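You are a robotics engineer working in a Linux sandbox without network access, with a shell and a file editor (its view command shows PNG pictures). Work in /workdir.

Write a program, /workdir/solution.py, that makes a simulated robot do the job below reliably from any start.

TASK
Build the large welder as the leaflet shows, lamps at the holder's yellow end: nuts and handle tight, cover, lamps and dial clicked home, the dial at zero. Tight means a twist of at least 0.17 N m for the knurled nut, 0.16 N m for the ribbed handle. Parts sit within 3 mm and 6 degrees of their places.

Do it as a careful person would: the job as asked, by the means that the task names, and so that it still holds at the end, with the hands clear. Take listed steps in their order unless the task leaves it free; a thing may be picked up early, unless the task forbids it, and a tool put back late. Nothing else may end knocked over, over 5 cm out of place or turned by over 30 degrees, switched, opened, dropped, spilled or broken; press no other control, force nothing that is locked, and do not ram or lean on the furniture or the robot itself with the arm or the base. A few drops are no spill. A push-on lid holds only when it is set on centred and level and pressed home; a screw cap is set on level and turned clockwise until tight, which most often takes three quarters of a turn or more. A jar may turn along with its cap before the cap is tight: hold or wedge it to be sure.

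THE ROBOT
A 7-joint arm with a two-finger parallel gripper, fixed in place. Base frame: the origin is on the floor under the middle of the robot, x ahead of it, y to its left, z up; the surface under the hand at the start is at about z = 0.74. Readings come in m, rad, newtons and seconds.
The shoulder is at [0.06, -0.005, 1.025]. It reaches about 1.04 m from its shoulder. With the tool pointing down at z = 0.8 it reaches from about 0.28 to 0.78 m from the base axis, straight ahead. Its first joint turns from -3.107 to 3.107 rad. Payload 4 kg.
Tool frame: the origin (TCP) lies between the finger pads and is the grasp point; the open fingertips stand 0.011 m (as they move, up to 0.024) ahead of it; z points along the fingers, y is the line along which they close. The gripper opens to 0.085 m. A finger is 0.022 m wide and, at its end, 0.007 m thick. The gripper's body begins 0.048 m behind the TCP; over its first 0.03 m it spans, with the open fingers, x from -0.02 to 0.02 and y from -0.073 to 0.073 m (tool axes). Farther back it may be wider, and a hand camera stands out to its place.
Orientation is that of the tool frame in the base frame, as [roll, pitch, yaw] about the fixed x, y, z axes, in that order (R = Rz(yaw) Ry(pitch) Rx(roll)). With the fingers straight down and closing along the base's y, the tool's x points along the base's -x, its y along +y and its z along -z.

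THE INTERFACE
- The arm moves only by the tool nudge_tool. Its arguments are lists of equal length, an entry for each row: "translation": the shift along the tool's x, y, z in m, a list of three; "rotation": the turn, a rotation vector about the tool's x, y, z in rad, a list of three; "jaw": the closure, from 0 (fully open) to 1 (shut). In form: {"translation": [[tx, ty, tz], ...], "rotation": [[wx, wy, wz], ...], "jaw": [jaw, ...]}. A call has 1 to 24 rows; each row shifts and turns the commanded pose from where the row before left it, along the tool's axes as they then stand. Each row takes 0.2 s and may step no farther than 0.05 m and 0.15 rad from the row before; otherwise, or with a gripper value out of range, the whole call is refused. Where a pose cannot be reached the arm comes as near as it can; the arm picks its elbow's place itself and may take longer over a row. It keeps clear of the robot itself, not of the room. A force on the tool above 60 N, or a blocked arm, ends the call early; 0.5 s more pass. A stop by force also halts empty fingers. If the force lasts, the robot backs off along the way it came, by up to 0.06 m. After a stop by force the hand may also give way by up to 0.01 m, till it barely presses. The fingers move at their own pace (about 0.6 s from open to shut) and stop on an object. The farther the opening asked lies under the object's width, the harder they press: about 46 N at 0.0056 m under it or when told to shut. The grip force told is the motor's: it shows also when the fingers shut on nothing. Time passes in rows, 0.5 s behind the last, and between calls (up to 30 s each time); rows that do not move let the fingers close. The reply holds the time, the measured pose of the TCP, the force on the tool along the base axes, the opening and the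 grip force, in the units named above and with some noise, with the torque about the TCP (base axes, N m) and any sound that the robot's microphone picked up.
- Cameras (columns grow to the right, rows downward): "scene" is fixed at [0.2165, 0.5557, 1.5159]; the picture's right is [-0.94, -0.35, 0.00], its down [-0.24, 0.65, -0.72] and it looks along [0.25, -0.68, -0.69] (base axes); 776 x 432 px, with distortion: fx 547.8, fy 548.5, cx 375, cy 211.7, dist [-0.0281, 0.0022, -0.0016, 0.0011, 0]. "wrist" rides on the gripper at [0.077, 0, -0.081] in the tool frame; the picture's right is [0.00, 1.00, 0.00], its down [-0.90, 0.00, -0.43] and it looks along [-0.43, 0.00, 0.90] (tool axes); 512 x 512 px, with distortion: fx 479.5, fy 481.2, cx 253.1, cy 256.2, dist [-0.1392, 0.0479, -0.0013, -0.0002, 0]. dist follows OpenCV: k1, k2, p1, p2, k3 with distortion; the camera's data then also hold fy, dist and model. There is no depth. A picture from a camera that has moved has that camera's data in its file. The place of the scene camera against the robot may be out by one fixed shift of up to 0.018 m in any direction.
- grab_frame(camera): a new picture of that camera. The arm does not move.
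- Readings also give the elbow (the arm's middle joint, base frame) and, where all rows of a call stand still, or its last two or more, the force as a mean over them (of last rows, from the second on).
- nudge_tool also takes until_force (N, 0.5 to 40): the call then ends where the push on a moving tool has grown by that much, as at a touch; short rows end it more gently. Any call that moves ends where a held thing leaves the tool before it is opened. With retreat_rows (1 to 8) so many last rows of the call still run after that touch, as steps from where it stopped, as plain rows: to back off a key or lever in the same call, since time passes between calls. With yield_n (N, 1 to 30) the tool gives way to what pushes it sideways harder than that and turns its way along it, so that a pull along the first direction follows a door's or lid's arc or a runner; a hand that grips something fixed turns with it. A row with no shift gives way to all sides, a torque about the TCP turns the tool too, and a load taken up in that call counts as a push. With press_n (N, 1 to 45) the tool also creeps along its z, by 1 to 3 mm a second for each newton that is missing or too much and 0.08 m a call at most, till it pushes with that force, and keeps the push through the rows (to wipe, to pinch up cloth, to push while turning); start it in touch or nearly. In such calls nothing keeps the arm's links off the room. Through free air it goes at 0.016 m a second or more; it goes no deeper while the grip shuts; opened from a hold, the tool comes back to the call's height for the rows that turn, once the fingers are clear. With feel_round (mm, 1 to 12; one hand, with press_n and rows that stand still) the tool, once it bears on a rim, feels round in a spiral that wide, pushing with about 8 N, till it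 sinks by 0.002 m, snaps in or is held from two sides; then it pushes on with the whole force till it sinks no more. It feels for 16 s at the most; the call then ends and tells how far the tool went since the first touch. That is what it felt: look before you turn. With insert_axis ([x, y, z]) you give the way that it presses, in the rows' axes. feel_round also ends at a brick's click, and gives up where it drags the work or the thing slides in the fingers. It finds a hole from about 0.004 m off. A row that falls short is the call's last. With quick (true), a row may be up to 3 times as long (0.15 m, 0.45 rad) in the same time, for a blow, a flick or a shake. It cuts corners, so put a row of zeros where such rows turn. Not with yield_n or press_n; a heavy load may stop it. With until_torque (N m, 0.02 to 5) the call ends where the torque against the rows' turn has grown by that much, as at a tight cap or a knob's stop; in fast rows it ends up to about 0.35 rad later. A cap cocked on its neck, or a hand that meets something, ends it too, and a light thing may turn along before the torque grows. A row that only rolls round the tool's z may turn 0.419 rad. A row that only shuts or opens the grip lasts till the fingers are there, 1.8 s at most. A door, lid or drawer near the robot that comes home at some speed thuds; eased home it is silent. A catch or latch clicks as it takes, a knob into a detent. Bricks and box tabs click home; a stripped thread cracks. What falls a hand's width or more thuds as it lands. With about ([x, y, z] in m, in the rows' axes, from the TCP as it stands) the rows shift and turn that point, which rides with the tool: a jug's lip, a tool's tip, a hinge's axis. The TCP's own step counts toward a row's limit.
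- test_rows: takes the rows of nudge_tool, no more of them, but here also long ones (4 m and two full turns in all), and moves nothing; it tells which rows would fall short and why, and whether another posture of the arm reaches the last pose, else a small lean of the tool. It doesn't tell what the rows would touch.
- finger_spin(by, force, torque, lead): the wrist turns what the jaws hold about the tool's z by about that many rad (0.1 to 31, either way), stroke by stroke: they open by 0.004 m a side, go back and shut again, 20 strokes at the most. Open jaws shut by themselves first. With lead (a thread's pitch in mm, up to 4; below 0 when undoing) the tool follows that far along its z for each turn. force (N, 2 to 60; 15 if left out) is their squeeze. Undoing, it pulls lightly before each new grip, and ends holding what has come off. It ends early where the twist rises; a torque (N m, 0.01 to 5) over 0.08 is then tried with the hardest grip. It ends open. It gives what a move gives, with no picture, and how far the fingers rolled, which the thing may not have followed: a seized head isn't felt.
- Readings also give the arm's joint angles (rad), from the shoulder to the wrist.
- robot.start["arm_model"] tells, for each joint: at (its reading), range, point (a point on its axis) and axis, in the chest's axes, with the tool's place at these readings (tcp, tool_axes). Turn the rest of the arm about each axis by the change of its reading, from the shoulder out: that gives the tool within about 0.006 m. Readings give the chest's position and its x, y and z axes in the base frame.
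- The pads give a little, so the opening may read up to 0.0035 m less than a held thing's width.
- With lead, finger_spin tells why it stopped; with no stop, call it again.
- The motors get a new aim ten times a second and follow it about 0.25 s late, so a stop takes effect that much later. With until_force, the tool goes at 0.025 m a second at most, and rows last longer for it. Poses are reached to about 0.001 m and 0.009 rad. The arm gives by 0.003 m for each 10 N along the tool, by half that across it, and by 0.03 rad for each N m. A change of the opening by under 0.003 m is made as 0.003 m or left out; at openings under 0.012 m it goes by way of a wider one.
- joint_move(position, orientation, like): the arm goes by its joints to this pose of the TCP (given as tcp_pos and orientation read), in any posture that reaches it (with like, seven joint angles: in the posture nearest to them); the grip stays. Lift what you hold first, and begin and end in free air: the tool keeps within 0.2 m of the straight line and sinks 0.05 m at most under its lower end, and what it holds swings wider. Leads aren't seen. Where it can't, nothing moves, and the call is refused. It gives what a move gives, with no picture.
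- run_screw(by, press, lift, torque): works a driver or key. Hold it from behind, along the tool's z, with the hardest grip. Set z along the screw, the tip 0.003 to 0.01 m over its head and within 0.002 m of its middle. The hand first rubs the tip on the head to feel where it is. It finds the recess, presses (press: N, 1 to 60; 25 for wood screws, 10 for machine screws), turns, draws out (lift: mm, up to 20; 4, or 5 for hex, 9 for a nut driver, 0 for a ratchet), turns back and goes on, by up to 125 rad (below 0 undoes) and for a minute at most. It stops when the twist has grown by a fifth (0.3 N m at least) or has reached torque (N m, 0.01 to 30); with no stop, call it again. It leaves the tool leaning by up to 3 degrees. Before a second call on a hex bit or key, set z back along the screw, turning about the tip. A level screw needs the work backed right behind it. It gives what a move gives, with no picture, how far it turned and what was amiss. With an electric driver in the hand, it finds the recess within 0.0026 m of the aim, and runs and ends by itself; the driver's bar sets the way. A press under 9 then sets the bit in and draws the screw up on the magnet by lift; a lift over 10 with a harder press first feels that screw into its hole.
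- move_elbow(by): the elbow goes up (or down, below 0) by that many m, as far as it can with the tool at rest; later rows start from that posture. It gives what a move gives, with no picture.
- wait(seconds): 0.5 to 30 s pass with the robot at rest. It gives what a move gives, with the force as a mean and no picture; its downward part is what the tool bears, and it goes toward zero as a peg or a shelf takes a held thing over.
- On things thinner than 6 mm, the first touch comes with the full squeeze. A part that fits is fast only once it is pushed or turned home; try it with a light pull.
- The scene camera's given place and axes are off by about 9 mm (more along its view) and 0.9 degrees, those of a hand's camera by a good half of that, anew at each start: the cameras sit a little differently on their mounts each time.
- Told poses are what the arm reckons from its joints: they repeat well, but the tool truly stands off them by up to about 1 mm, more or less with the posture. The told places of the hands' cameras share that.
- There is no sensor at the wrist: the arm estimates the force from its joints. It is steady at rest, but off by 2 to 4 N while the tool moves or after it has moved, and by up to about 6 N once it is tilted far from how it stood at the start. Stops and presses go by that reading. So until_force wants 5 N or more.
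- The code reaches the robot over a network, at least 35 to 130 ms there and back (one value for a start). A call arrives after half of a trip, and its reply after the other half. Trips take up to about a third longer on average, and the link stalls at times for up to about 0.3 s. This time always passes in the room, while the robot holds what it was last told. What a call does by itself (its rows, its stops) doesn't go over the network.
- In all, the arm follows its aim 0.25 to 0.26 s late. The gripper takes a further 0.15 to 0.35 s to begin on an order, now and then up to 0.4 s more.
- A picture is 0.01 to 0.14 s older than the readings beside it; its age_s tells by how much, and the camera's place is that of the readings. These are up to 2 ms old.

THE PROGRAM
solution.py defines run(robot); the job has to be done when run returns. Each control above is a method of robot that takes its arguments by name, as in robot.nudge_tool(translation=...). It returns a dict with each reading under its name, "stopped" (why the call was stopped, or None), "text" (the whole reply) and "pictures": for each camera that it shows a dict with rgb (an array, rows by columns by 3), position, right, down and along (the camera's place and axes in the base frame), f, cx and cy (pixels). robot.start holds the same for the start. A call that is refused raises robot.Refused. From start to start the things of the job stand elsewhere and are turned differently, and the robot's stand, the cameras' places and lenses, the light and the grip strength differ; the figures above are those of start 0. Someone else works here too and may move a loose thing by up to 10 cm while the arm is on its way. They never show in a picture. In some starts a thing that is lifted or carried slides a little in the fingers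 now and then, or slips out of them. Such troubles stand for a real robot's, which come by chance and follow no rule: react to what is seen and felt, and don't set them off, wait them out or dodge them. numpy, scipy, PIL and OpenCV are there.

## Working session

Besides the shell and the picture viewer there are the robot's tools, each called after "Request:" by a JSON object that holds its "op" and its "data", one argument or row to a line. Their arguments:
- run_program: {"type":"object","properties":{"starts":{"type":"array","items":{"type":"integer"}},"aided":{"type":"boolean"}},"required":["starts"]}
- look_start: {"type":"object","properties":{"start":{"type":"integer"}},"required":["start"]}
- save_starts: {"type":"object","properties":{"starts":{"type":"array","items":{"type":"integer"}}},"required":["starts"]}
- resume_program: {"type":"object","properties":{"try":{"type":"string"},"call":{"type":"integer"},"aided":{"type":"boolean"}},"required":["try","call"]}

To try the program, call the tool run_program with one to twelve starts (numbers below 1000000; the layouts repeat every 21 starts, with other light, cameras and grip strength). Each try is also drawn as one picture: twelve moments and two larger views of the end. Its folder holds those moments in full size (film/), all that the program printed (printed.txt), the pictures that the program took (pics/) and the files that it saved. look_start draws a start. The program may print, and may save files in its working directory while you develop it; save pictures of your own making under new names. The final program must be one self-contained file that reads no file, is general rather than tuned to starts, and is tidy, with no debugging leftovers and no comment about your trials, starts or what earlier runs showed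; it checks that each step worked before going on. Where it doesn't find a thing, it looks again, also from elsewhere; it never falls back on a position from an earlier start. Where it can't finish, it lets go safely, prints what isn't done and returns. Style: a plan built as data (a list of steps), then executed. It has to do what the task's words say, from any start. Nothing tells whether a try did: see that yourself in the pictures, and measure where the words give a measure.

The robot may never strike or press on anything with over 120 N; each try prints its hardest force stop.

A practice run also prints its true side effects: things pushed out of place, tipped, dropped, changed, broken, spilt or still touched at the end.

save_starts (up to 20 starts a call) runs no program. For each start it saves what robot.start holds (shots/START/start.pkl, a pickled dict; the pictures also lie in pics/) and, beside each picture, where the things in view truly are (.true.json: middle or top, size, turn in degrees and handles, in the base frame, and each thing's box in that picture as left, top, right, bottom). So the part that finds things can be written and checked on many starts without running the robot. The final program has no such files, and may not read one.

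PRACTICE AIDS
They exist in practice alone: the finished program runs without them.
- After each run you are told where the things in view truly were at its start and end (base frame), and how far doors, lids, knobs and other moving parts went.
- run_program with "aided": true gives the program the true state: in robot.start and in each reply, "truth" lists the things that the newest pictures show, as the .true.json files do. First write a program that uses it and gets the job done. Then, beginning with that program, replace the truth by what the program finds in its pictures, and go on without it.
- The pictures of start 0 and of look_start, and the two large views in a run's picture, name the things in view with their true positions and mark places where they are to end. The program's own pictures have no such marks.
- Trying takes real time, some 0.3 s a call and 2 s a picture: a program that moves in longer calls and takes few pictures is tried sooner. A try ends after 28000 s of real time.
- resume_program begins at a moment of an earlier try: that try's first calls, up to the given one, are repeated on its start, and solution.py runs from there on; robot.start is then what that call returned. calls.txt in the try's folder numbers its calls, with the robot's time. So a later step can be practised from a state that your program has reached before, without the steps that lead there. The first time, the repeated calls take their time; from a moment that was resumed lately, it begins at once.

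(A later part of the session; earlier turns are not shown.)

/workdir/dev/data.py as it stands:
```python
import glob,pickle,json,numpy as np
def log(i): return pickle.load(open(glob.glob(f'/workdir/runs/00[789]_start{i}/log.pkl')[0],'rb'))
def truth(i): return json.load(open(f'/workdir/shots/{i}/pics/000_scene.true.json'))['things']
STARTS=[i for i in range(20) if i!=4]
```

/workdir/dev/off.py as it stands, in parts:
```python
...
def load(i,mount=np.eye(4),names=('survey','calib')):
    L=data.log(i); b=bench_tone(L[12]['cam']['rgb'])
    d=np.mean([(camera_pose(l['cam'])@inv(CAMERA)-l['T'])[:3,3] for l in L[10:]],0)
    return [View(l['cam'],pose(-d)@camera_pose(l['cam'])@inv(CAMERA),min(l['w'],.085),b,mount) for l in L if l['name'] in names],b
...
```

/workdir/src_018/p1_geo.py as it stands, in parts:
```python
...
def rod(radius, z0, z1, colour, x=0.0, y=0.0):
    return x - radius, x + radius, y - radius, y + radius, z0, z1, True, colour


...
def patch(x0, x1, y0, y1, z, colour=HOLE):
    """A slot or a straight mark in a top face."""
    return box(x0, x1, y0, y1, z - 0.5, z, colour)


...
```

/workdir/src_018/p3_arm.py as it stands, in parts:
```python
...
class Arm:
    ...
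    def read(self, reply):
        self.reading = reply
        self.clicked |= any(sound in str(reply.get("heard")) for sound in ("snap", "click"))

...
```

```bash
cd /workdir; for s in 21 22 23 26 30 36 37 38; do echo "== $s"; awk '/STEP|== /{p=0} /dial/ && /STEP|==/{p=1} p' runs/018_start$s/log.txt | head -40 | cut -c1-170; done 2>&1 | head -150; head -30 runs/018_start23/log.txt | cut -c1-200
```

```text
== 21
 482 1150 == dial cpu 113 [-0.18, 0.83, -0.1, 0.79, 0.09, 1.68, 0.12]
 486 1157   seen dial (617.3 -422.0 747.9) yaw -90.9 lean 0.0 s 0.80 [0.2 -0.4 -0.0 | 0 0 -27] 
 488 1160   last 0.94 e0.77 [0.1 -0.3 0.0 | 0 0 -14] lean 0
 491 1166   gripped 26.0/25.0 36N [-0.3 -0.1 -0.6 | 2 2 -0]
 492 1166   hand [0.4 -0.1 0.0  e 0.74
 495 1171   hand [0.6 0.0 -0.7  e 0.75
 495 1171   base [0.0 0.1 0.0 | -0 0 -0]  arm [-0.3 -0.3 0.5 | 3 1 1]
 497 1173   hand [0.3 -0.0 -0.3  e 0.78
 497 1173   base [0.1 -0.0 0.0 | -0 0 -0]  arm [-0.2 -0.5 0.3 | 2 1 1]
 499 1177   down 1.6 [0.7 0.4 1.6 | 3 -3 2] [-0.4  1.6  7.1]
 504 1185   touch 0.9
 505 1187   press 15 0.8 [-1.7  0.8 15.7] 
 506 1188   EXTRA heard snap
 506 1188   press 25 -0.3 [-1.6  0.3 25.1] 
 507 1190   press 35 -0.4 [-2.9  0.1 35.5] 
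 514 1198   rebase plate [-0.0 0.0 0.0 | 0 -0 -0]
 514 1198   rebase flange [0.2 0.0 0.0 | 0 -0 -0]
 514 1198   rebase thermostat [0.0 0.0 0.0 | 0 -0 0]
 514 1198   rebase cover [0.1 -0.0 0.0 | -0 0 -1]
 514 1198   check [67.9 73.2] [-0.4 0.5 -0.4 | 0 0 -7]
== 22
 568 1242 == dial cpu 146 [-0.45, 0.81, -0.11, 0.84, 0.14, 1.65, 0.36]
 573 1249   seen dial (801.7 -500.1 746.7) yaw -77.6 lean 0.0 s 0.72 [0.1 0.6 -1.2 | 0 0 -31] 
 576 1255   last 1.01 e0.76 [-0.3 -0.2 0.0 | 0 0 -13] lean 45
 579 1260   gripped 25.6/25.0 44N [-0.0 0.0 -0.6 | 3 0 -1]
 580 1260   hand [0.2 -0.0 0.0  e 0.77
 584 1268   hand [0.8 0.0 -0.7  e 0.78
 584 1268   base [-0.1 0.3 0.0 | 0 -0 -2]  arm [0.7 0.8 -0.5 | -3 2 -4]
 586 1270   hand [0.2 -0.0 -0.2  e 0.79
 586 1270   base [0.1 0.2 0.0 | 0 -0 -2]  arm [0.4 0.1 -0.4 | -3 2 -2]
 589 1275   down 4.1 [2.2 0.2 4.1 | -7 -11 6] [-1.5 -0.5  2.2]
 595 1286   touch 1.1
 596 1287   press 15 0.8 [-2.   1.7 15.5] 
 597 1289   EXTRA heard snap
 597 1289   press 25 -0.2 [-1.9  1.9 25.5] 
 598 1290   press 35 -0.3 [-4.1  2.3 34.6] 
 605 1298   rebase plate [0.2 0.2 0.0 | -0 0 -3]
 605 1298   rebase flange [-0.4 -0.3 0.0 | 0 0 -5]
 605 1298   rebase thermostat [0.0 0.0 0.0 | -0 0 0]
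 605 1298   rebase cover [0.3 0.2 0.0 | 0 0 2]
 605 1298   check [66.1 72.8] [-0.4 -0.3 -0.1 | -0 0 -10]
== 23
 457 1054 == dial cpu 91 [-0.27, 0.86, -0.15, 0.73, 0.15, 1.7, 0.18]
 463 1072   seen dial (833.4 -449.4 747.1) yaw 55.1 lean 0.0 s 0.80 [0.0 0.0 -0.8 | 0 0 14] 
 466 1084   last 0.95 e0.74 [-1.2 -0.5 0.0 | 0 0 63] lean 39
 469 1089   gripped 26.0/25.0 37N [0.3 0.0 1.6 | -3 -1 -1]
 470 1089   hand [-0.5 0.0 0.0  e 0.52
 474 1099   hand [-0.5 0.1 -0.3  e 0.60
 474 1099   base [0.2 -0.3 0.0 | 0 -0 3]  arm [0.5 -0.2 0.3 | -0 3 1]
 476 1101   hand [-0.1 0.0 -0.1  e 0.57
 476 1101   base [0.0 -0.3 0.0 | 0 -0 3]  arm [0.4 -0.3 0.0 | -3 -1 3]
 479 1107   down 3.6 [0.9 0.4 3.6 | 1 6 3] [-0.5  1.1  3.5]
 485 1116   touch 1.5
 486 1118   press 15 1.2 [-2.9  3.9 15.6] 
 487 1119   press 25 1.0 [-3.4  3.6 25.4] 
 488 1121   EXTRA heard snap
 488 1121   press 35 0.3 [-5.9  5.7 35.4] 
 489 1122   press 45 0.3 [-8.2  6.2 45.7] 
 497 1131   rebase plate [0.0 0.0 0.0 | 0 -0 -0]
 497 1131   rebase flange [-0.0 -0.2 0.0 | 0 0 -1]
 497 1131   rebase thermostat [0.0 0.0 0.0 | 0 0 0]
 497 1131   rebase cover [0.0 -0.1 0.0 | -0 -0 0]
 497 1131   check [64.  75.5] [0.4 0.3 -0.2 | -0 0 -122]
 497 1131   TROUBLE the dial isn't in its place
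 502 1140   seen dial (598.0 -113.0 901.5) yaw -97.6 lean 0.0 s 0.67 [0.3 -0.2 0.1 | 0 -0 -29] 
 504 1152   touch 0.3
 505 1153   press 15 0.3 [-3.1  2.4 14.9] 
 511 1160   rebase plate [-0.1 -0.1 0.0 | 0 0 2]
 511 1160   rebase flange [0.3 0.1 0.0 | -0 -0 -2]
 511 1160   rebase thermostat [0.0 0.0 0.0 | 0 -0 -0]
 511 1160   rebase cover [-0.1 0.1 0.0 | 0 0 -0]
 511 1160   check [62.5 73.7] [0.2 0.1 -0.4 | -0 0 -141]
 511 1160   TROUBLE the dial isn't in its place
 516 1169   seen dial (598.1 -113.2 901.6) yaw -98.3 lean 0.0 s 0.67 [0.5 -0.5 0.6 | 0 0 -20] 
 518 1182   touch 0.2
 519 1183   press 15 0.2 [-2.3  3.4 15.6] 
 525 1190   rebase plate [-0.0 -0.1 0.0 | -0 0 1]
 525 1190   rebase flange [0.1 -0.0 0.0 | -0 -0 -1]
 525 1190   rebase thermostat [0.0 0.0 0.0 | 0 -0 -0]
 525 1190   rebase cover [0.1 -0.1 0.0 | 0 -0 -0]
 525 1190   check [64.2 76.2] [0.4 0.4 -0.2 | -0 0 -132]
 525 1190   TROUBLE the dial isn't in its place
== 26
 473 1091 == dial cpu 122 [-0.4, 0.76, -0.17, 0.94, 0.15, 1.6, 0.26]
 477 1097   seen handle (641.0 -559.2 756.6) yaw 144.0 lean 90.0 s 0.72 [0.2 -0.6 0.3 | -0 0 -2] [71.4 45.6]
 477 1097   seen dial (621.9 -482.4 748.1) yaw -79.3 lean 0.0 s 0.77 [-0.4 0.1 0.2 | 0 0 6] 
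 479 1103   last 0.85 e0.68 [0.8 -0.1 0.0 | 0 0 -62] lean 15
 482 1107   gripped 25.7/25.0 39N [-0.1 -0.2 0.4 | 2 1 4]
 483 1107   hand [0.3 -0.1 0.0  e 0.59
 486 1113   hand [0.9 0.0 -0.9  e 0.66
 486 1113   SLID? [0.2 0.1 0.7 | 0 81 -0] e 0.77 was 0.59
 486 1113   base [0.1 0.1 0.0 | -0 0 0]  arm [-0.3 -0.0 -0.3 | -3 2 0]
 488 1115   hand [-0.0 0.0 0.0  e 0.72
 488 1115   base [0.3 0.1 0.0 | -0 -0 0]  arm [0.0 -0.1 -0.3 | 0 -3 1]
 490 1119   down 0.9 [0.7 -0.3 0.9 | -2 -4 2] [-0.9 -1.9  4.3]
 495 1127   touch 1.2
 496 1128   press 15 1.0 [-2.3 -1.  15. ] 
 497 1130   press 25 0.8 [-2.7 -0.4 24.8] 
 498 1132   EXTRA heard snap
 498 1132   press 35 -0.1 [-5.9  0.4 35.4] 
 499 1133   press 45 -0.2 [-7.1  1.4 44.7] 
 507 1142   rebase plate [0.4 0.2 0.0 | 0 0 -2]
 507 1142   rebase flange [-0.3 -0.3 0.0 | -0 0 1]
 507 1142   rebase thermostat [0.0 0.0 0.0 | 0 0 0]
 507 1142   rebase cover [0.1 -0.0 0.0 | -0 0 1]
 507 1142   check [61.9 73.1] [-0.2 -0.1 -0.6 | 0 -0 23]
== 30
 470 1149 == dial cpu 128 [-0.28, 0.87, -0.17, 0.72, 0.16, 1.71, 0.18]
 476 1165   seen dial (649.9 -477.1 748.3) yaw 57.5 lean 0.0 s 0.77 [-0.3 0.2 0.4 | 0 0 -32] 
 478 1169   last 0.99 e0.76 [-0.0 -0.6 0.0 | 0 0 117] lean 15
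 481 1174   gripped 25.5/25.0 41N [0.0 0.3 -0.8 | 3 4 -3]
 482 1174   hand [-0.4 0.0 0.0  e 0.71
 486 1184   hand [0.1 -0.1 -0.7  e 0.74
 486 1184   base [0.1 0.2 0.0 | -0 0 0]  arm [0.5 -0.4 -0.4 | -1 0 -3]
 488 1186   hand [0.2 -0.0 -0.2  e 0.76
 488 1186   base [-0.0 0.4 0.0 | -0 -0 -1]  arm [0.3 -0.4 0.2 | -1 0 -3]
 490 1190   down 1.0 [0.6 -0.2 1.0 | 5 -5 -3] [-0.8  0.7  4.3]
 495 1199   touch 0.5
 496 1200   press 15 0.3 [-2.1  0.6 15.5] 
 497 1202   EXTRA heard snap
 497 1202   press 25 -0.6 [-4.1  2.2 24.9] 
 498 1204   press 35 -0.6 [-4.5  2.3 35.4] 
 506 1212   rebase plate [0.0 -0.1 0.0 | 0 0 1]
 506 1212   rebase flange [0.1 -0.0 0.0 | -0 0 -4]
 506 1212   rebase thermostat [0.0 0.0 0.0 | 0 -0 0]
 506 1212   rebase cover [0.1 -0.2 0.0 | -0 0 -2]
 506 1212   check [64.4 73.9] [0.6 -1.0 -0.7 | -0 0 -89]
== 36
 459 1125 == dial cpu 108 [-0.25, 0.71, -0.01, 1.02, 0.04, 1.56, 0.24]
 463 1131   seen dial (711.5 -465.5 748.6) yaw -50.8 lean 0.0 s 0.79 [-1.2 3.2 0.7 | 0 0 6] 
 465 1136   last 0.85 e0.70 [0.8 0.3 0.0 | 0 0 -76] lean 15
 468 1140   gripped 25.8/25.0 37N [0.2 0.2 -0.4 | 5 -2 1]
 469 1140   hand [-0.4 -0.2 0.0  e 0.67
 472 1146   hand [-0.2 -0.3 0.2  e 0.67
 472 1146   base [1.9 1.0 0.0 | 0 0 -1] wide arm [0.5 0.2 -0.1 | 3 1 3]
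 474 1148   hand [-0.4 -0.1 0.7  e 0.66
 474 1148   base [1.9 0.8 0.0 | 0 0 -2] wide arm [-0.3 -0.1 -0.2 | 3 0 4]
 476 1152   down 0.0 [-0.2 0.5 0.0 | -2 -7 2] [-0.2  1.2  2.4]
 481 1161   touch 1.9
 482 1163   press 15 1.6 [-3.2  1.7 15.9] 
 483 1164   EXTRA heard snap
 483 1164   press 25 0.9 [-4.   1.7 24.1] 
 484 1166   press 35 0.8 [-5.3  2.6 35.7] 
 491 1174   rebase plate [0.6 -0.1 0.0 | 0 -0 2]
 491 1174   rebase flange [-0.1 -0.0 0.0 | 0 -0 -0]
 491 1174   rebase thermostat [0.0 0.0 0.0 | 0 -0 -0]
 491 1174   rebase cover [0.0 0.2 0.0 | 0 0 -1]
 491 1174   check [70.2 76.2] [-0.1 1.0 -0.1 | -0 -0 -3]
== 37
  46   56 holder holder (599.1 -140.1 757.5) yaw -90.1 lean 0.0 s 0.94 mount [2.2 -4.6 -3.4 | -4 -3 5] [ 0.3  1.3 -1.3]
  46   56 stock holder (599.1 -140.1 757.5) yaw -90.1 lean 0.0 s 0.94; leaflet (901.0 -137.5 869.4) yaw -0.9 lean 30.0 s 0.86; rack (723.9 59.0 752.0) yaw -90.0 lean 0.0 s 0.82; leaflet's stand (923.0
  46   56 == plate cpu 33 [-0.1, 0.79, 0.7, 1.19, -0.54, 1.36, -0.83]
  52   95   seen heating plate (651.8 111.6 804.6) yaw 82.7 lean 0.0 s 0.84 [0.2 0.2 -0.2 | 0 0 1] 
  54   97   last 0.88 e0.68 [0.1 -0.1 0.0 | 0 0 2] lean 0
  57  102   gripped 20.0/20.0 37N [-0.1 -0.1 -0.4 | 0 2 -2]
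  58  102   hand [-0.1 -0.2 -0.0  e 0.56
  61  106   hand [-0.2 -0.0 0.3  e 0.57
  61  106   base [-0.1 -0.1 0.0 | 0 0 -0]  arm [0.2 -0.4 -0.5 | 0 -1 -0]
  63  108   hand [-0.1 -0.0 0.1  e 0.58
  63  108   base [-0.1 -0.1 0.0 | -0 0 1]  arm [0.4 -0.1 -0.3 | 1 -1 -0]
  65  114   down 0.0 [0.5 0.0 0.0 | 2 -4 5] [-0.3  1.7 -1.3]
  73  124   check [73.4 79.9] [0.3 -0.0 0.2 | -0 0 -1]
  73  124 == probe cpu 35 [-0.26, 0.96, -0.13, 0.64, 0.13, 1.7, 0.18]
  77  129   seen temperature probe (760.6 -171.8 764.7) yaw 0.0 lean 0.0 s 0.58 [0.4 -0.3 -0.4 | 0 0 0] 
  79  132   last 1.08 e0.79 [0.3 0.1 0.0 | 0 0 0] lean 0
  82  137   gripped 12.3/12.2 36N [-0.0 -0.2 0.1 | 1 -2 -0]
  83  137   hand [0.0 0.0 -0.0  e 0.71
  86  141   hand [0.2 -0.0 -0.3  e 0.72
  86  141   base [0.4 -0.1 0.0 | -0 0 1]  arm [0.5 -0.3 0.1 | -1 -0 0]
  88  143   hand [0.1 0.0 -0.1  e 0.76
  88  143   base [0.2 -0.1 0.0 | -0 0 0]  arm [0.3 -0.2 0.1 | -1 0 -0]
  90  149   down 0.7 [0.3 -0.2 0.7 | -2 -1 -0] [-2.   1.8  4.6]
  97  157   rebase plate [0.1 0.1 0.0 | -0 0 -0]
  97  157   check [78.3 78.8] [0.4 -0.4 -0.2 | 0 -0 -0]
  97  157 == first heater cpu 37 [-0.3, 0.9, -0.18, 0.88, 0.17, 1.53, 0.15]
 101  165   seen cartridge heater (560.0 282.3 772.6) yaw 0.0 lean 0.0 s 0.74 [0.7 -0.2 -0.5 | 0 0 0] 
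 103  169   last 0.81 e0.71 [0.1 0.1 0.0 | 0 0 0] lean 0
 106  174   gripped 16.0/16.4 37N [0.1 0.3 -0.5 | 4 -4 0]
 107  174   hand [0.2 0.1 0.0  e 0.72
```

```bash
cd /workdir/dev; export OMP_NUM_THREADS=1 OPENBLAS_NUM_THREADS=1; cat off.py; cat v.py; cat draw.py; python3 s.py 018 38 dial 1 | head -24
```

```text
import sys,pickle,time,os
def log(*a): print(*a)
def record(*a): pass
def mark(*a): pass
for f in ('p1_geo','p2_see','p3_arm','p4_bench','p5_job'):
    if os.path.exists(f'/workdir/src/{f}.py'): exec(compile(open(f'/workdir/src/{f}.py').read(),f'/workdir/src/{f}.py','exec'))
import data
from data import truth,STARTS
cv2.setNumThreads(1)
np.set_printoptions(precision=2,suppress=True,linewidth=170)
COL=np.array([(120,150,170),(200,60,20),(0,200,255),(0,200,0),(0,0,255),(0,0,0),(255,255,255),(200,150,200),(20,70,130)],np.uint8)
KINDS=(HOLDER,)+sum(GROUPS,())
KIND={k.name:k for k in KINDS+(STAND,)}
def load(i,mount=np.eye(4),names=('survey','calib')):
    L=data.log(i); b=bench_tone(L[12]['cam']['rgb'])
    d=np.mean([(camera_pose(l['cam'])@inv(CAMERA)-l['T'])[:3,3] for l in L[10:]],0)
    return [View(l['cam'],pose(-d)@camera_pose(l['cam'])@inv(CAMERA),min(l['w'],.085),b,mount) for l in L if l['name'] in names],b
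exec(open('/workdir/dev/draw.py').read())
def sheet(ims,n=4,name='a.png'):
    while len(ims)%n: ims=ims+[ims[0]*0]
    cv2.imwrite('/workdir/view/'+name,np.vstack([np.hstack(ims[i:i+n]) for i in range(0,len(ims),n)]))
import glob,json
class Run:
    def __init__(s,name):
        s.d='/workdir/runs/'+name; s.rec=pickle.load(open(s.d+'/rec.pkl','rb'))
        s.files=[f for f in sorted(glob.glob(s.d+'/pics/*_wrist.png'),key=lambda f:int(os.path.basename(f).split('_')[0])) if '/000_' not in f]
        s.at={r['n'][1]:i for i,r in enumerate(s.rec)}
    def view(s,call,mount=None):
        r=s.rec[s.at[call]]; f=s.files[r['n'][0]-1]; p=json.load(open(f[:-3]+'json')); p['rgb']=cv2.imread(f)[:,:,::-1].copy()
        return View(p,r['tool'],r['width'],r['tone'],(r['mount'] if r['things'] else s.rec[-1]['mount']) if mount is None else mount)
    def things(s,call,k=0):
        r=s.rec[min(s.at[call]+k,len(s.rec)-1)]; T=[Thing(KIND[n],P,sc,lo) for n,P,sc,lo in r['things']]
        if r['load']: n,P,_,_=r['load'][0]; T.append(Thing(KIND[n],s.rec[s.at[call]]['tool']@P))
        return T
    def calls(s,a=0,b=9999): return [c for c in s.at if a<=c<=b]
# v.py run:call[:k] ... [-z zoom] [-c cx,cy,half] [-n cols] [-r raw]
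from off import *
import argparse
a=argparse.ArgumentParser(); a.add_argument('items',nargs='+'); a.add_argument('-s',type=int,default=400); a.add_argument('-c',default='272,300,230'); a.add_argument('-n',type=int,default=3); a.add_argument('-r',action='store_true'); a.add_argument('-k',default=None)
a=a.parse_args(); cx,cy,h=map(int,a.c.split(',')); ims=[]; R={}
for it in a.items:
    name,calls=it.split(':'); r=R.setdefault(name,Run(name.replace('_','_start')))
    if '-' in calls: cs=r.calls(*map(int,calls.split('-')))
    else: cs=[int(c) for c in calls.split(',')]
    for c in cs:
        v=r.view(c); T=r.things(c,1)
        if a.k:
            t=min([t for t in T if a.k in t.kind.name],key=lambda t:norm(v.project(t.centre)-272)); cx,cy=v.project(t.centre); h=1.4*t.shape.radius*FOCAL/norm(t.centre-v.eye)
        k=a.s/2/h; im=cv2.warpAffine(v.rgb[:,:,::-1],np.array([[k,0,a.s/2-k*cx],[0,k,a.s/2-k*cy]]),(a.s,a.s),flags=cv2.INTER_CUBIC); im=(255*(im/255.)**.7).astype(np.uint8)
        if not a.r:
            for t in T:
                for p in (v.project(edge_terms(t,v,1,[o for o in beside(t,T) if o is not t])[0])-(cx,cy))*k+a.s/2: cv2.circle(im,(int(p[0]*16),int(p[1]*16)),9,(255,0,255),-1,cv2.LINE_AA,4)
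        ims.append(txt(im,f'{name}:{c}'))
sheet(ims,min(a.n,len(ims)))
def over(view,things,im=None,k=1,col=(255,0,255)):
    im=cv2.resize(view.rgb[:,:,::-1],None,fx=k,fy=k,interpolation=cv2.INTER_CUBIC if k>=1 else cv2.INTER_AREA) if im is None else im
    for t in things:
        P=edge_terms(t,view,1,[o for o in things if o is not t])[0]
        for p in (view.project(P)+.5)*k-.5: cv2.circle(im,(int(p[0]*16),int(p[1]*16)),10,col,-1,cv2.LINE_AA,4)
    return im
def crop(view,t,size=200,others=(),m=1.25,dots=True):
    c=view.project(t.centre); h=m*t.shape.radius*FOCAL/((t.centre-view.eye)@view.pose[:3,2]); k=size/2/h
    im=cv2.warpAffine(view.rgb[:,:,::-1],np.array([[k,0,size/2-k*c[0]],[0,k,size/2-k*c[1]]]),(size,size),flags=cv2.INTER_CUBIC)
    im=(255*(im/255.)**.7).astype(np.uint8)
    if dots:
        for p in (view.project(edge_terms(t,view,1,others)[0])-c)*k+size/2: cv2.circle(im,(int(p[0]*16),int(p[1]*16)),11,(255,0,255),-1,cv2.LINE_AA,4)
    return im
def txt(im,s,y=12): cv2.putText(im,s,(2,y),0,.4,(0,0,0),3,cv2.LINE_AA); cv2.putText(im,s,(2,y),0,.4,(0,255,255),1,cv2.LINE_AA); return im
def yawof(T): return np.degrees(heading(T[:3,0] if abs(T[2,2])>.5 else T[:3,2]))
def desc(t): return '%s (%.1f %.1f %.1f) yaw %.1f lean %.1f s %.2f'%(t.kind.name,*(t.centre*1000),yawof(t.pose),np.degrees(np.arccos(np.clip(t.pose[2,2],-1,1))),t.score)
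def off(A,B): return '[%.1f %.1f %.1f | %.0f %.0f %.0f]'%(*((A-B)[:3,3]*1000),*(rotvec(A@inv(B))*1000))
def rel(A,B): D=inv(B)@A; return '[%.1f %.1f %.1f | %.0f %.0f %.0f]'%(*(D[:3,3]*1000),*(rotvec(D)*1000))
 466 == dial cpu 105 [-0.34, 0.91, -0.13, 0.62, 0.14, 1.76, 0.26]
 471 seen dial (878.0 -440.8 747.3) yaw -2.8 lean 0.0 s 0.79 [-0.2 -0.4 -0.6 | 0 0 0] 
 473 last 0.91 e0.78 [-0.4 -0.1 0.0 | 0 0 18] lean 45
 476 gripped 25.5/25.0 47N [-0.2 -0.5 -1.1 | 5 -2 2]
 477 hand [-0.2 -0.0 -0.0 e 0.69
 481 hand [0.5 0.1 -0.7 e 0.68
 481 base [0.1 0.1 0.0 | 0 0 -0] arm [0.8 0.1 0.4 | 2 -1 0]
 483 hand [0.2 0.0 -0.2 e 0.68
 483 base [-0.0 0.2 0.0 | 0 0 -0] arm [0.4 0.6 -0.2 | 2 -0 0]
 486 down 2.3 [1.1 -0.0 2.3 | -7 -3 -2] [0.5 3.2 7.6]
 491 touch 1.0
 492 press 15 0.7 [-0.4 4.8 14.1] 
 493 EXTRA heard snap
 493 press 25 -0.1 [-2.3 6. 24.6] 
 494 press 35 -0.3 [-4.3 6.9 34.9] 
 501 rebase plate [0.0 0.1 0.0 | -0 -0 -2]
 501 rebase flange [-0.3 -0.1 0.0 | 0 -0 0]
 501 rebase thermostat [0.0 0.0 0.0 | -0 -0 -0]
 501 rebase cover [0.1 0.0 0.0 | -0 -0 0]
 501 check [66. 74.7] [0.1 -0.8 -0.3 | -0 0 -126]
 501 TROUBLE the dial isn't in its place
 506 seen dial (599.8 -163.8 901.8) yaw -97.8 lean 0.0 s 0.68 [-0.0 -0.4 0.1 | 0 0 -29] 
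 508 touch -0.1
 509 press 15 -0.3 [-0.7 1.7 16.6] 
```

```bash
cd /workdir/dev; export OMP_NUM_THREADS=1 OPENBLAS_NUM_THREADS=1; python3 v.py 018_23:459-476 018_38:467-483 -k dial -s 260 -n 6; cat > t46.py <<'E'
from off import *
# true dial yaw through the runs
for s in (21,22,23,26,30,36,37,38):
    T=pickle.load(open(f'/workdir/runs/018_start{s}/truth.pkl','rb')); last=None; out=[]
    for c,tr in T:
        for t in tr:
            if 'dial' in t['name']:
                k=json.dumps({k:v for k,v in t.items() if k not in('box','name')})
                if k!=last: out.append((c,k)); last=k
    print(s)
    for o in out[:1]+out[-7:]: print('  ',o)
E
python3 t46.py | cut -c1-170 | head -40
```

```text
21
22
23
26
30
36
37
38
```

View /workdir/view/a.png

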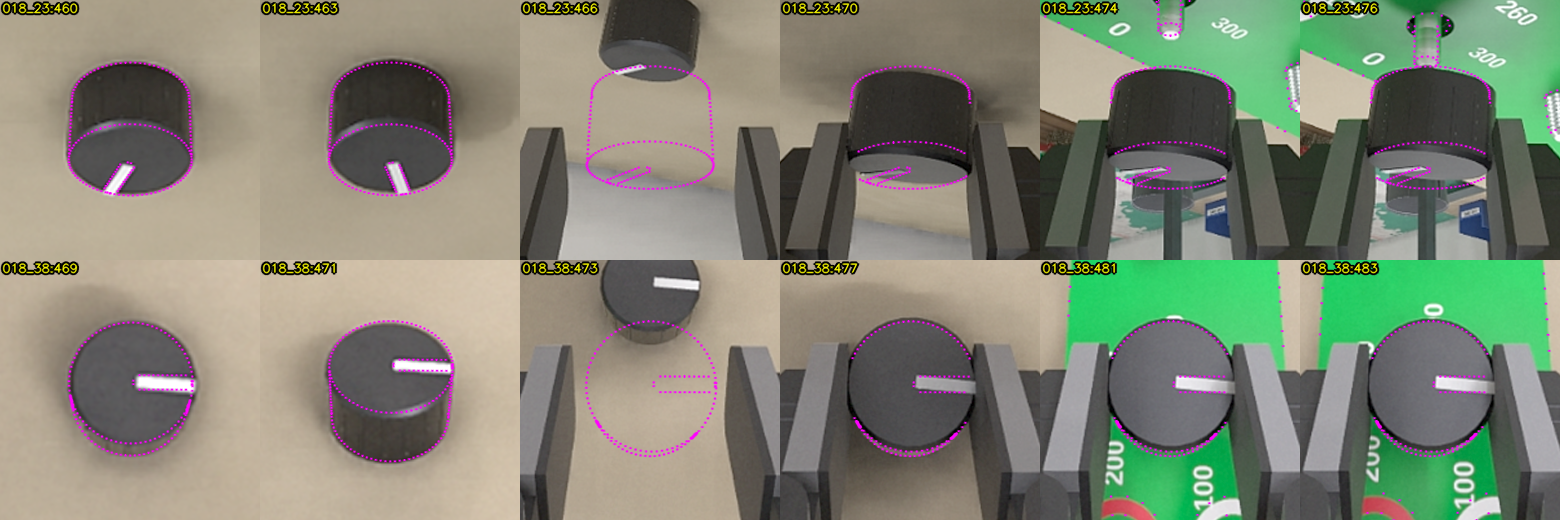

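```bash
cd /workdir/dev; export OMP_NUM_THREADS=1 OPENBLAS_NUM_THREADS=1; python3 - <<'E'
import pickle
T=pickle.load(open('/workdir/runs/018_start23/truth.pkl','rb'))
print(len(T)); c,tr=T[-10]; print(c,type(tr)); 
for t in tr: print(str(t)[:260])
E
```

```text
540
531 <class 'list'>
{'name': 'large heating plate', 'centre': [0.6, -0.14, 0.813], 'size': [0.132, 0.02, 0.13], 'yaw': -90.0, 'tilt': 0, 'foot_top_z': [0.748, 0.877]}
{'name': 'cartridge heater', 'centre': [0.601, -0.166, 0.802], 'size': [0.016, 0.016, 0.064], 'yaw': 145.0, 'tilt': 0, 'foot_top_z': [0.77, 0.834]}
{'name': 'cartridge heater', 'centre': [0.6, -0.112, 0.802], 'size': [0.016, 0.016, 0.064], 'yaw': 23.0, 'tilt': 0, 'foot_top_z': [0.77, 0.834]}
{'name': 'temperature probe', 'centre': [0.601, -0.139, 0.81], 'size': [0.012, 0.012, 0.048], 'yaw': 80.0, 'tilt': 0, 'foot_top_z': [0.786, 0.834]}
{'name': 'ceramic spacer', 'centre': [0.6, -0.195, 0.83], 'size': [0.018, 0.017, 0.024], 'yaw': 8.0, 'tilt': 0, 'foot_top_z': [0.818, 0.842]}
{'name': 'short spacer', 'centre': [0.6, -0.083, 0.851], 'size': [0.018, 0.017, 0.014], 'yaw': -122.0, 'tilt': 0, 'foot_top_z': [0.844, 0.858]}
{'name': 'ceramic spacer', 'centre': [0.601, -0.084, 0.83], 'size': [0.018, 0.017, 0.024], 'yaw': 157.0, 'tilt': 0, 'foot_top_z': [0.818, 0.842]}
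{'name': 'short spacer', 'centre': [0.599, -0.195, 0.851], 'size': [0.018, 0.017, 0.014], 'yaw': -121.0, 'tilt': 0, 'foot_top_z': [0.844, 0.858]}
{'name': 'heat shield', 'centre': [0.601, -0.14, 0.837], 'size': [0.14, 0.048, 0.015], 'yaw': -90.0, 'tilt': 0, 'foot_top_z': [0.829, 0.844]}
{'name': 'mounting flange', 'centre': [0.599, -0.139, 0.866], 'size': [0.15, 0.058, 0.015], 'yaw': -89.0, 'tilt': 0, 'foot_top_z': [0.858, 0.874]}
{'name': 'long-spindle thermostat', 'centre': [0.599, -0.113, 0.886], 'size': [0.031, 0.023, 0.039], 'yaw': -88.0, 'tilt': 1, 'foot_top_z': [0.866, 0.906]}
{'name': 'finned cooler', 'centre': [0.6, -0.156, 0.874], 'size': [0.048, 0.031, 0.015], 'yaw': -89.0, 'tilt': 0, 'foot_top_z': [0.866, 0.882]}
{'name': 'knurled nut', 'centre': [0.6, -0.196, 0.872], 'size': [0.022, 0.021, 0.013], 'yaw': 55.0, 'tilt': 0, 'foot_top_z': [0.866, 0.879]}
{'name': 'knurled nut', 'centre': [0.6, -0.084, 0.873], 'size': [0.022, 0.021, 0.013], 'yaw': 53.0, 'tilt': 0, 'foot_top_z': [0.866, 0.879]}
{'name': 'large welder cover', 'centre': [0.599, -0.14, 0.886], 'size': [0.15, 0.058, 0.04], 'yaw': -89.0, 'tilt': 0, 'foot_top_z': [0.866, 0.907]}
{'name': 'red panel lamp', 'centre': [0.725, 0.012, 0.766], 'size': [0.016, 0.016, 0.024], 'yaw': -90.0, 'tilt': 0, 'foot_top_z': [0.754, 0.778]}
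```

```bash
cd /workdir/dev; export OMP_NUM_THREADS=1 OPENBLAS_NUM_THREADS=1; cat > tr.py <<'E'
# tr.py RUN_START name [from to]: the truth of a thing through a run (changes only)
import pickle,sys
run=sys.argv[1].replace('_','_start'); a,b=(int(sys.argv[3]),int(sys.argv[4])) if len(sys.argv)>3 else (0,9999)
T=pickle.load(open(f'/workdir/runs/{run}/truth.pkl','rb')); last=None; out=[]
for c,tr in T:
    k=[(*[round(1000*x) for x in t['centre']],t.get('yaw'),t.get('tilt')) for t in tr if sys.argv[2] in t['name']]
    if k and k!=last and a<=c<=b: out.append('%d:%s'%(c,str(k).replace(' ','').replace('.0','')[1:-1])); last=k
print(' '.join(out))
E
python3 - <<'E'
import pickle
T=pickle.load(open('/workdir/runs/018_start23/truth.pkl','rb'))
print(sorted({t['name'] for c,tr in T for t in tr}))
E
for s in 21 22 23 26 30 36 37 38; do echo -n "$s: "; python3 tr.py 018_$s knob; python3 tr.py 018_$s dial; done
```

```text
['cartridge heater', 'ceramic spacer', 'finned cooler', 'heat shield', 'knurled nut', 'large heating plate', 'large welder cover', 'long-spindle thermostat', 'mounting flange', 'red panel lamp', 'short spacer', 'temperature probe']
21: 

22: 

23: 

26: 

30: 

36: 

37: 

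38: 
```

```bash
cd /workdir/dev; export OMP_NUM_THREADS=1 OPENBLAS_NUM_THREADS=1; python3 v.py 018_23:460,470,476 018_38:471,483 018_21:495 -k dial -s 460 -n 3 -r; cat ba.py | head -50; ls ../shots
```

```text
from dims import *
import inspect,scipy.sparse as sp,scipy.sparse.linalg as sl
P={n:{k:float(p.default) for k,p in inspect.signature(f).parameters.items()} for n,f in B.items()}; P0={n:dict(p) for n,p in P.items()}
names=[(n,k) for n in P for k in P[n]]; ix={a:i for i,a in enumerate(names)}; N=len(names)
ONLY=os.environ.get('ONLY','').split(); LOOSEONLY=os.environ.get('LOOSE')
runs=[Run(a.replace('_','_start')) for a in sys.argv[1:]]
obs=[]; inst=[]   # inst: dict(kind,pose,held,free,run)
for ri,r in enumerate(runs):
    r.i0=N; N+=7; r.M=r.rec[-1]['mount']; r.x=np.zeros(7); cur={}; n0=len([q for q in r.rec if not q['things']]); held=None
    first=next(q for q in r.rec if q['things'])
    for j,q in enumerate(r.rec[:-1]):
        c=q['n'][1]; T=r.things(c,1) if j>=n0 else [Thing(KIND[n],p,sc,lo) for n,p,sc,lo in first['things']]
        if j>=n0 and bool(q['load'])!=bool(r.rec[j+1]['load']):
            T=r.things(c,0)
            if q['load']: continue
        if j==n0 or bool(q['load'])!=bool(r.rec[j-1]['load']) and not q['load']: cur={}
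        v=r.view(c,r.M); v.labels=None; items=[]
        for t in T:
            isheld=bool(q['load']) and t is T[-1]
            if t.kind.name not in B or (ONLY and not any(o in t.kind.name for o in ONLY)) or (LOOSEONLY and not t.loose) or norm(t.centre-v.eye)>(.46 if j<n0 else .3) or not v.shows(t.centre[None],v.inside)[0] or (t.score<.4 and not isheld): continue
            p=inv(v.tool)@t.pose if isheld else t.pose
            key=next((k for k,I in cur.items() if I['kind'] is t.kind and I['held']==isheld and apart(I['p0'],p)[0]<.004),None)
            if key is None:
                key=len(inst); up=headroom([t])>.003; I=dict(kind=t.kind,p0=p,held=isheld,i0=N,x=np.zeros(6),up=up,n=0); N+=6; inst.append(I); cur[key]=I
                lean=np.arccos(np.clip(p[2,2],-1,1))
                if not isheld and lean<.1: I['p0']=pose(p[:3,3])@turn(heading(p[:3,0])*Z)
                I['sig']=np.r_[.002,.002,.002 if up or isheld else 1e-4,[.004 if isheld else 1e-4]*2,.1 if t.kind.same or lean>.5 and not isheld else 1e-4]
            cur[key]['n']+=1; items.append((cur[key],[o for o in beside(t,T) if o is not t]+([T[-1]] if q['load'] and not isheld else [])+[Thing(jaws(round(v.width,3),BULK),v.tool)]))
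        if items: v.inside=v.inside; obs.append((r,v,items))
print(len(obs),len(inst),N)
def terms(thing,view,blur,others):
    box_={}
    orig=thing.shape.edges(place(inv(thing.pose),view.eye))[0]; W=place(thing.pose,orig)
    pts,sl_,of,w=edge_terms(thing,view,blur,others)
    d={a.tobytes():i for i,a in enumerate(W)}
    return pts,sl_,of,w,np.array([d[a.tobytes()] for a in pts],int),orig
for it,blur in enumerate((2,1.5,1,1,.8,.8)):
    K={n:Kind(n,Shape(*B[n](**P[n]))) for n in B}; KE={n:{k:Shape(*B[n](**{**P[n],k:P[n][k]+1e-5})) for k in P[n]} for n in B}
    for n in B:
        for k in P[n]: KE[n][k].spacing=K[n].shape.spacing
    H=sp.lil_matrix((N,N)); H=np.zeros((N,N),np.float64); g=np.zeros(N); sc={}
    for r,v,items in obs:
        v.pose=raised(v.told,r.x[6])@r.M@twisted(np.eye(4),r.x[:6],np.zeros(3)); v.eye=v.pose[:3,3]; tool=raised(v.tool,r.x[6])
        for I,others in items+[(None,())]:
            if I is None:
                v.fingers.pose=tool; pts,s,of,w=edge_terms(v.fingers,v,blur); w=w*.15
                J=-jacobian(place(inv(v.pose),pts),s@v.pose[:3,:3],0); idx=np.arange(r.i0,r.i0+6)
            else:
                if I['n']<2: continue
                n=I['kind'].name; c=place(I['p0'],I['kind'].shape.centre); p=twisted(I['p0'],I['x'],c); F=tool if I['held'] else np.eye(4)
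0
1
10
11
12
13
14
15
16
17
18
19
2
3
4
5
6
7
8
9
```

View /workdir/view/a.png

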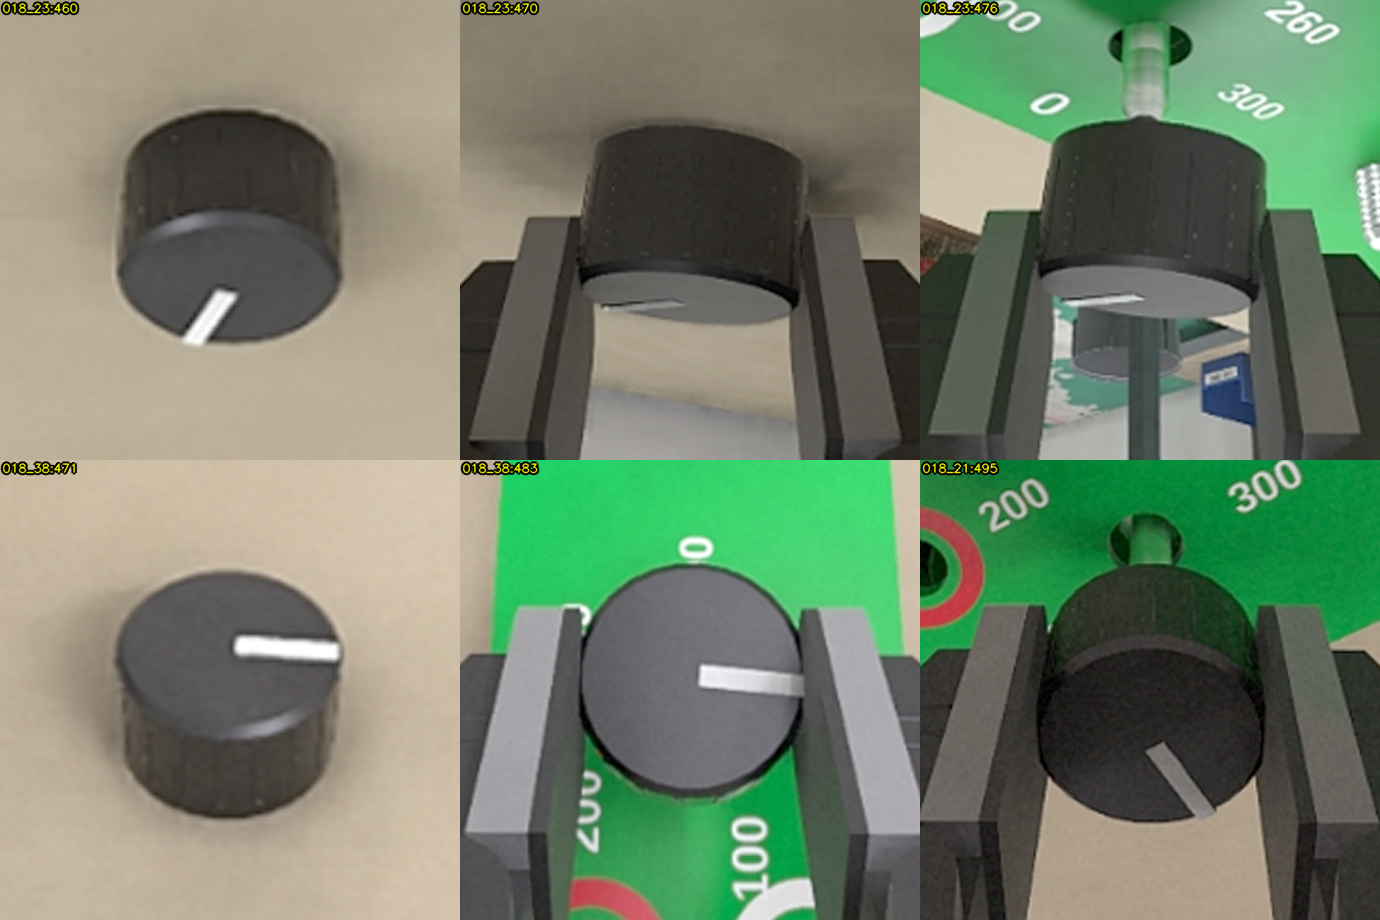

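```bash
cd /workdir/dev; export OMP_NUM_THREADS=1 OPENBLAS_NUM_THREADS=1; grep -n -i -A3 "dial\|thermostat\|cooler\|flange" dims.py | cut -c1-260; sed -n 50,100p ba.py
```

```text
15:'mounting flange':lambda x=75,y=28.8,h=7.9,r=3.85,hx=56,H=11.6,H2=11.6,a0=-41,a1=-13,ay=12,b0=-8,b1=42,by=16.7,w=1.6,px=67,py=21.7,pw=2.8,T=14.8:(slab(x,y,0,h,BLACK),*[spot(r,h,HOLE,hx*i) for i in S],*frame(a0,a1,ay,w,h,H),*frame(b0,b1,by,w,h,H2),*[box(px*i
16:'thermostat':lambda x=12.7,y=10.7,h=15.4,X=14.4,Y=11.4,H=16.4,r=2.6,T=38.3,tx=16.4,ty=6.1,tw=2.4,tz=6.7,cr=4.8,ch=19,t0=-10,t1=-7.5:(slab(x,y,0,h,BLACK),slab(X,Y,h,H,GREY),rod(r,H,T,SHINY),rod(cr,H,ch,SHINY),patch(-11.5,11.5,t0,t1,H,GREY),*[box(x,tx,ty*j-tw
17:'cooler':lambda x=24,y=15.5,h=14,p=16,H=15,f0=16,f1=20,w=2.6:(slab(x,y,0,h,SHINY),box(-x,p,-y,y,h,H,GREY),*[patch(f,f+w,-y,y,h) for f in (f0,f1)]),
18-'cover':lambda x=75,y=29,h=28,R=10.7,lx=-59,ly=14,r=7,rh=4.8,dr=5.1,dx=-26.8,sr=4,T=40,sx=24:(slab(x,y,0,h,GREEN),spot(R,h,WHITE,lx,-ly),spot(R,h,RED,lx,ly),*[spot(q,h,c,lx,ly*j) for q,c in ((r,GREEN),(rh,HOLE)) for j in S],spot(dr,h,HOLE,dx),rod(sr,h,T,SHI
19:'dial':lambda R=12.5,H=16,w=1,y0=-12,y1=-1:(rod(R,0,H,BLACK),patch(-w,w,y0,y1,H,WHITE)),
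20-'white lamp':lampf(WHITE),'red lamp':lampf(RED),
21-'handle':lambda R=16.7,H=91.5,rt=15,T=93.5,g=14.2,p=12:(rod(R,0,H,GREEN),rod(rt,H,T,GREEN),rod(3.9,0,.5,GREEN),*[spot(R,g+p*k,GREEN) for k in range(6)]),
22-}
                n=I['kind'].name; c=place(I['p0'],I['kind'].shape.centre); p=twisted(I['p0'],I['x'],c); F=tool if I['held'] else np.eye(4)
                t=Thing(K[n],F@p); pts,s,of,w,keep,orig=terms(t,v,blur,others)
                if len(pts)<5: continue
                sc.setdefault(n,[]).append(w.mean()); eye=place(inv(t.pose),v.eye); sl_=s@t.pose[:3,:3]; D=[]
                for k in P[n]:
                    e=KE[n][k].edges(eye)[0]; D.append(((e-orig)[keep]*sl_).sum(1)/1e-5 if e.shape==orig.shape else 0*of)
                J=np.c_[-jacobian(place(inv(v.pose),pts),s@v.pose[:3,:3],0),-s[:,2]*(not I['held']),jacobian(place(inv(F),pts),s@F[:3,:3],c),np.array(D).T]
                idx=np.r_[r.i0:r.i0+7,I['i0']:I['i0']+6,[ix[n,k] for k in P[n]]]; w=w*min(1,60/len(w))*(.3 if I['held'] else 1)
            H[np.ix_(idx,idx)]+=(J.T*w)@J/blur**2; g[idx]+=J.T@(w*of)/blur**2
    for a,i in ix.items(): H[i,i]+=1/.5**2; g[i]-=(P[a[0]][a[1]]-P0[a[0]][a[1]])/.5**2
    for r in runs:
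        s=np.r_[[.003]*3,[.005]*3,.0005]**-2.; i=np.arange(r.i0,r.i0+7); H[i,i]+=s; g[i]-=s*r.x
    for I in inst:
        s=I['sig']**-2.; i=np.arange(I['i0'],I['i0']+6); H[i,i]+=s; g[i]-=s*I['x']
    d=sl.spsolve(sp.csc_matrix(H),g)*(1.3 if it<5 else 1); del H
    for a,i in ix.items(): P[a[0]][a[1]]+=d[i]
    for r in runs: r.x=r.x+d[r.i0:r.i0+7]
    for I in inst: I['x']=I['x']+d[I['i0']:I['i0']+6]
    print(it,'%.3f'%np.mean([np.mean(a) for a in sc.values()]),end='; ',flush=True)
print()
for r in runs: print(r.d[-11:],r.x*1000)
for n in sc: print(n,'%.2f'%np.mean(sc.get(n,[0])),' '.join('%s=%.2f'%(k,v) for k,v in P[n].items()))
for n in B:
    zs=[1000*(twisted(I['p0'],I['x'],place(I['p0'],I['kind'].shape.centre))[2,3]-TABLE) for I in inst if I['kind'].name==n and I['up'] and not I['held'] and I['n']>1]
    hs=[I['x']*1000 for I in inst if I['kind'].name==n and I['held'] and I['n']>1]
    if zs: print(n,'z %.1f+-%.1f'%(np.median(zs),np.std(zs)),'held',np.mean(hs,0)[:3] if hs else '',np.std(hs,0)[:3] if hs else '')
```

```bash
cd /workdir/dev; export OMP_NUM_THREADS=1 OPENBLAS_NUM_THREADS=1; python3 - <<'E'
s=open('dims.py').read()
s=s.replace("'dial':lambda R=12.5,H=16,w=1,y0=-12,y1=-1:(rod(R,0,H,BLACK),patch(-w,w,y0,y1,H,WHITE)),","'dial':lambda R=12.4,h=15,r=11.6,H=16,w=1.2,y0=-12,y1=-1,T=16.3:(rod(R,0,h,BLACK),rod(r,h,H,BLACK),patch(-w,w,y0,y1,T,WHITE)),")
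open('dims.py','w').write(s)
E
time ONLY=dial python3 ba.py 018_21 018_22 018_23 018_26 018_30 018_36 018_37 018_38 2>&1 | tail -4; python3 v.py 018_31:357-366 -k thermostat -s 300 -n 4; python3 s.py 018 31 thermostat 1 | head -14
```

```text
018_start37 [-0.1  -0.1  -0.13  1.04  0.65 -0.05 -0.18]
018_start38 [-0.27 -0.47 -0.15 -3.28  1.96 -1.48  0.65]
dial 0.77 R=12.85 h=14.91 r=12.08 H=16.03 w=1.20 y0=-12.00 y1=-1.00 T=16.32
dial z 153.9+-0.7 held [-0.42 -0.04  0.61] [0.89 0.18 1.12]
 350 == thermostat cpu 68 [-0.42, 0.74, -0.37, 1.1, -2.88, -1.5, -3.06]
 351 EXTRA out of reach, approached as far as the arm can row 2 (row 2: joint 5, 7 at its end (1 is at the shoulder); short by 0.01 m and 0.105 rad)
 354 EXTRA out of reach, approached as far as the arm can row 1 (row 1: joint 5, 7 at its end (1 is at the shoulder); short by 0.009 m and 0.087 rad)
 356 seen thermostat (423.8 -165.9 757.1) yaw -63.1 lean 0.0 s 0.57 [-1.7 -0.2 -1.9 | 0 0 -8] [56.6 31.4 52.4 36.3]
 357 EXTRA out of reach, approached as far as the arm can row 1 (row 1: joint 5, 7 at its end (1 is at the shoulder); short by 0.019 m and 0.14 rad)
 359 last 0.93 e0.72 [0.4 0.1 0.0 | 0 0 6] lean 0
 360 EXTRA out of reach, approached as far as the arm can row 1 (row 1: joint 5, 7 at its end (1 is at the shoulder); short by 0.007 m and 0.035 rad)
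 362 gripped 0.0/23.0 36N [126.1 11.9 170.2 | 18 164 943]
 365 TROUBLE the thermostat isn't gripped as planned
 368 EXTRA out of reach, approached as far as the arm can row 1 (row 1: joint 5, 7 at its end (1 is at the shoulder); short by 0.011 m and 0.07 rad)
 371 EXTRA out of reach, approached as far as the arm can row 1 (row 1: joint 5, 7 at its end (1 is at the shoulder); short by 0.025 m and 0.122 rad)
 373 seen thermostat (424.8 -165.2 759.0) yaw -63.1 lean 0.0 s 0.61 [0.8 0.7 -0.0 | 0 0 -3] [60.6 32.3 60.6 31.8]
 374 EXTRA out of reach, approached as far as the arm can row 1 (row 1: joint 5, 7 at its end (1 is at the shoulder); short by 0.017 m and 0.14 rad)
 376 last 0.99 e0.72 [0.1 -0.1 0.0 | 0 0 6] lean 0
real	0m58.773s
user	0m53.081s
sys	0m3.731s
```

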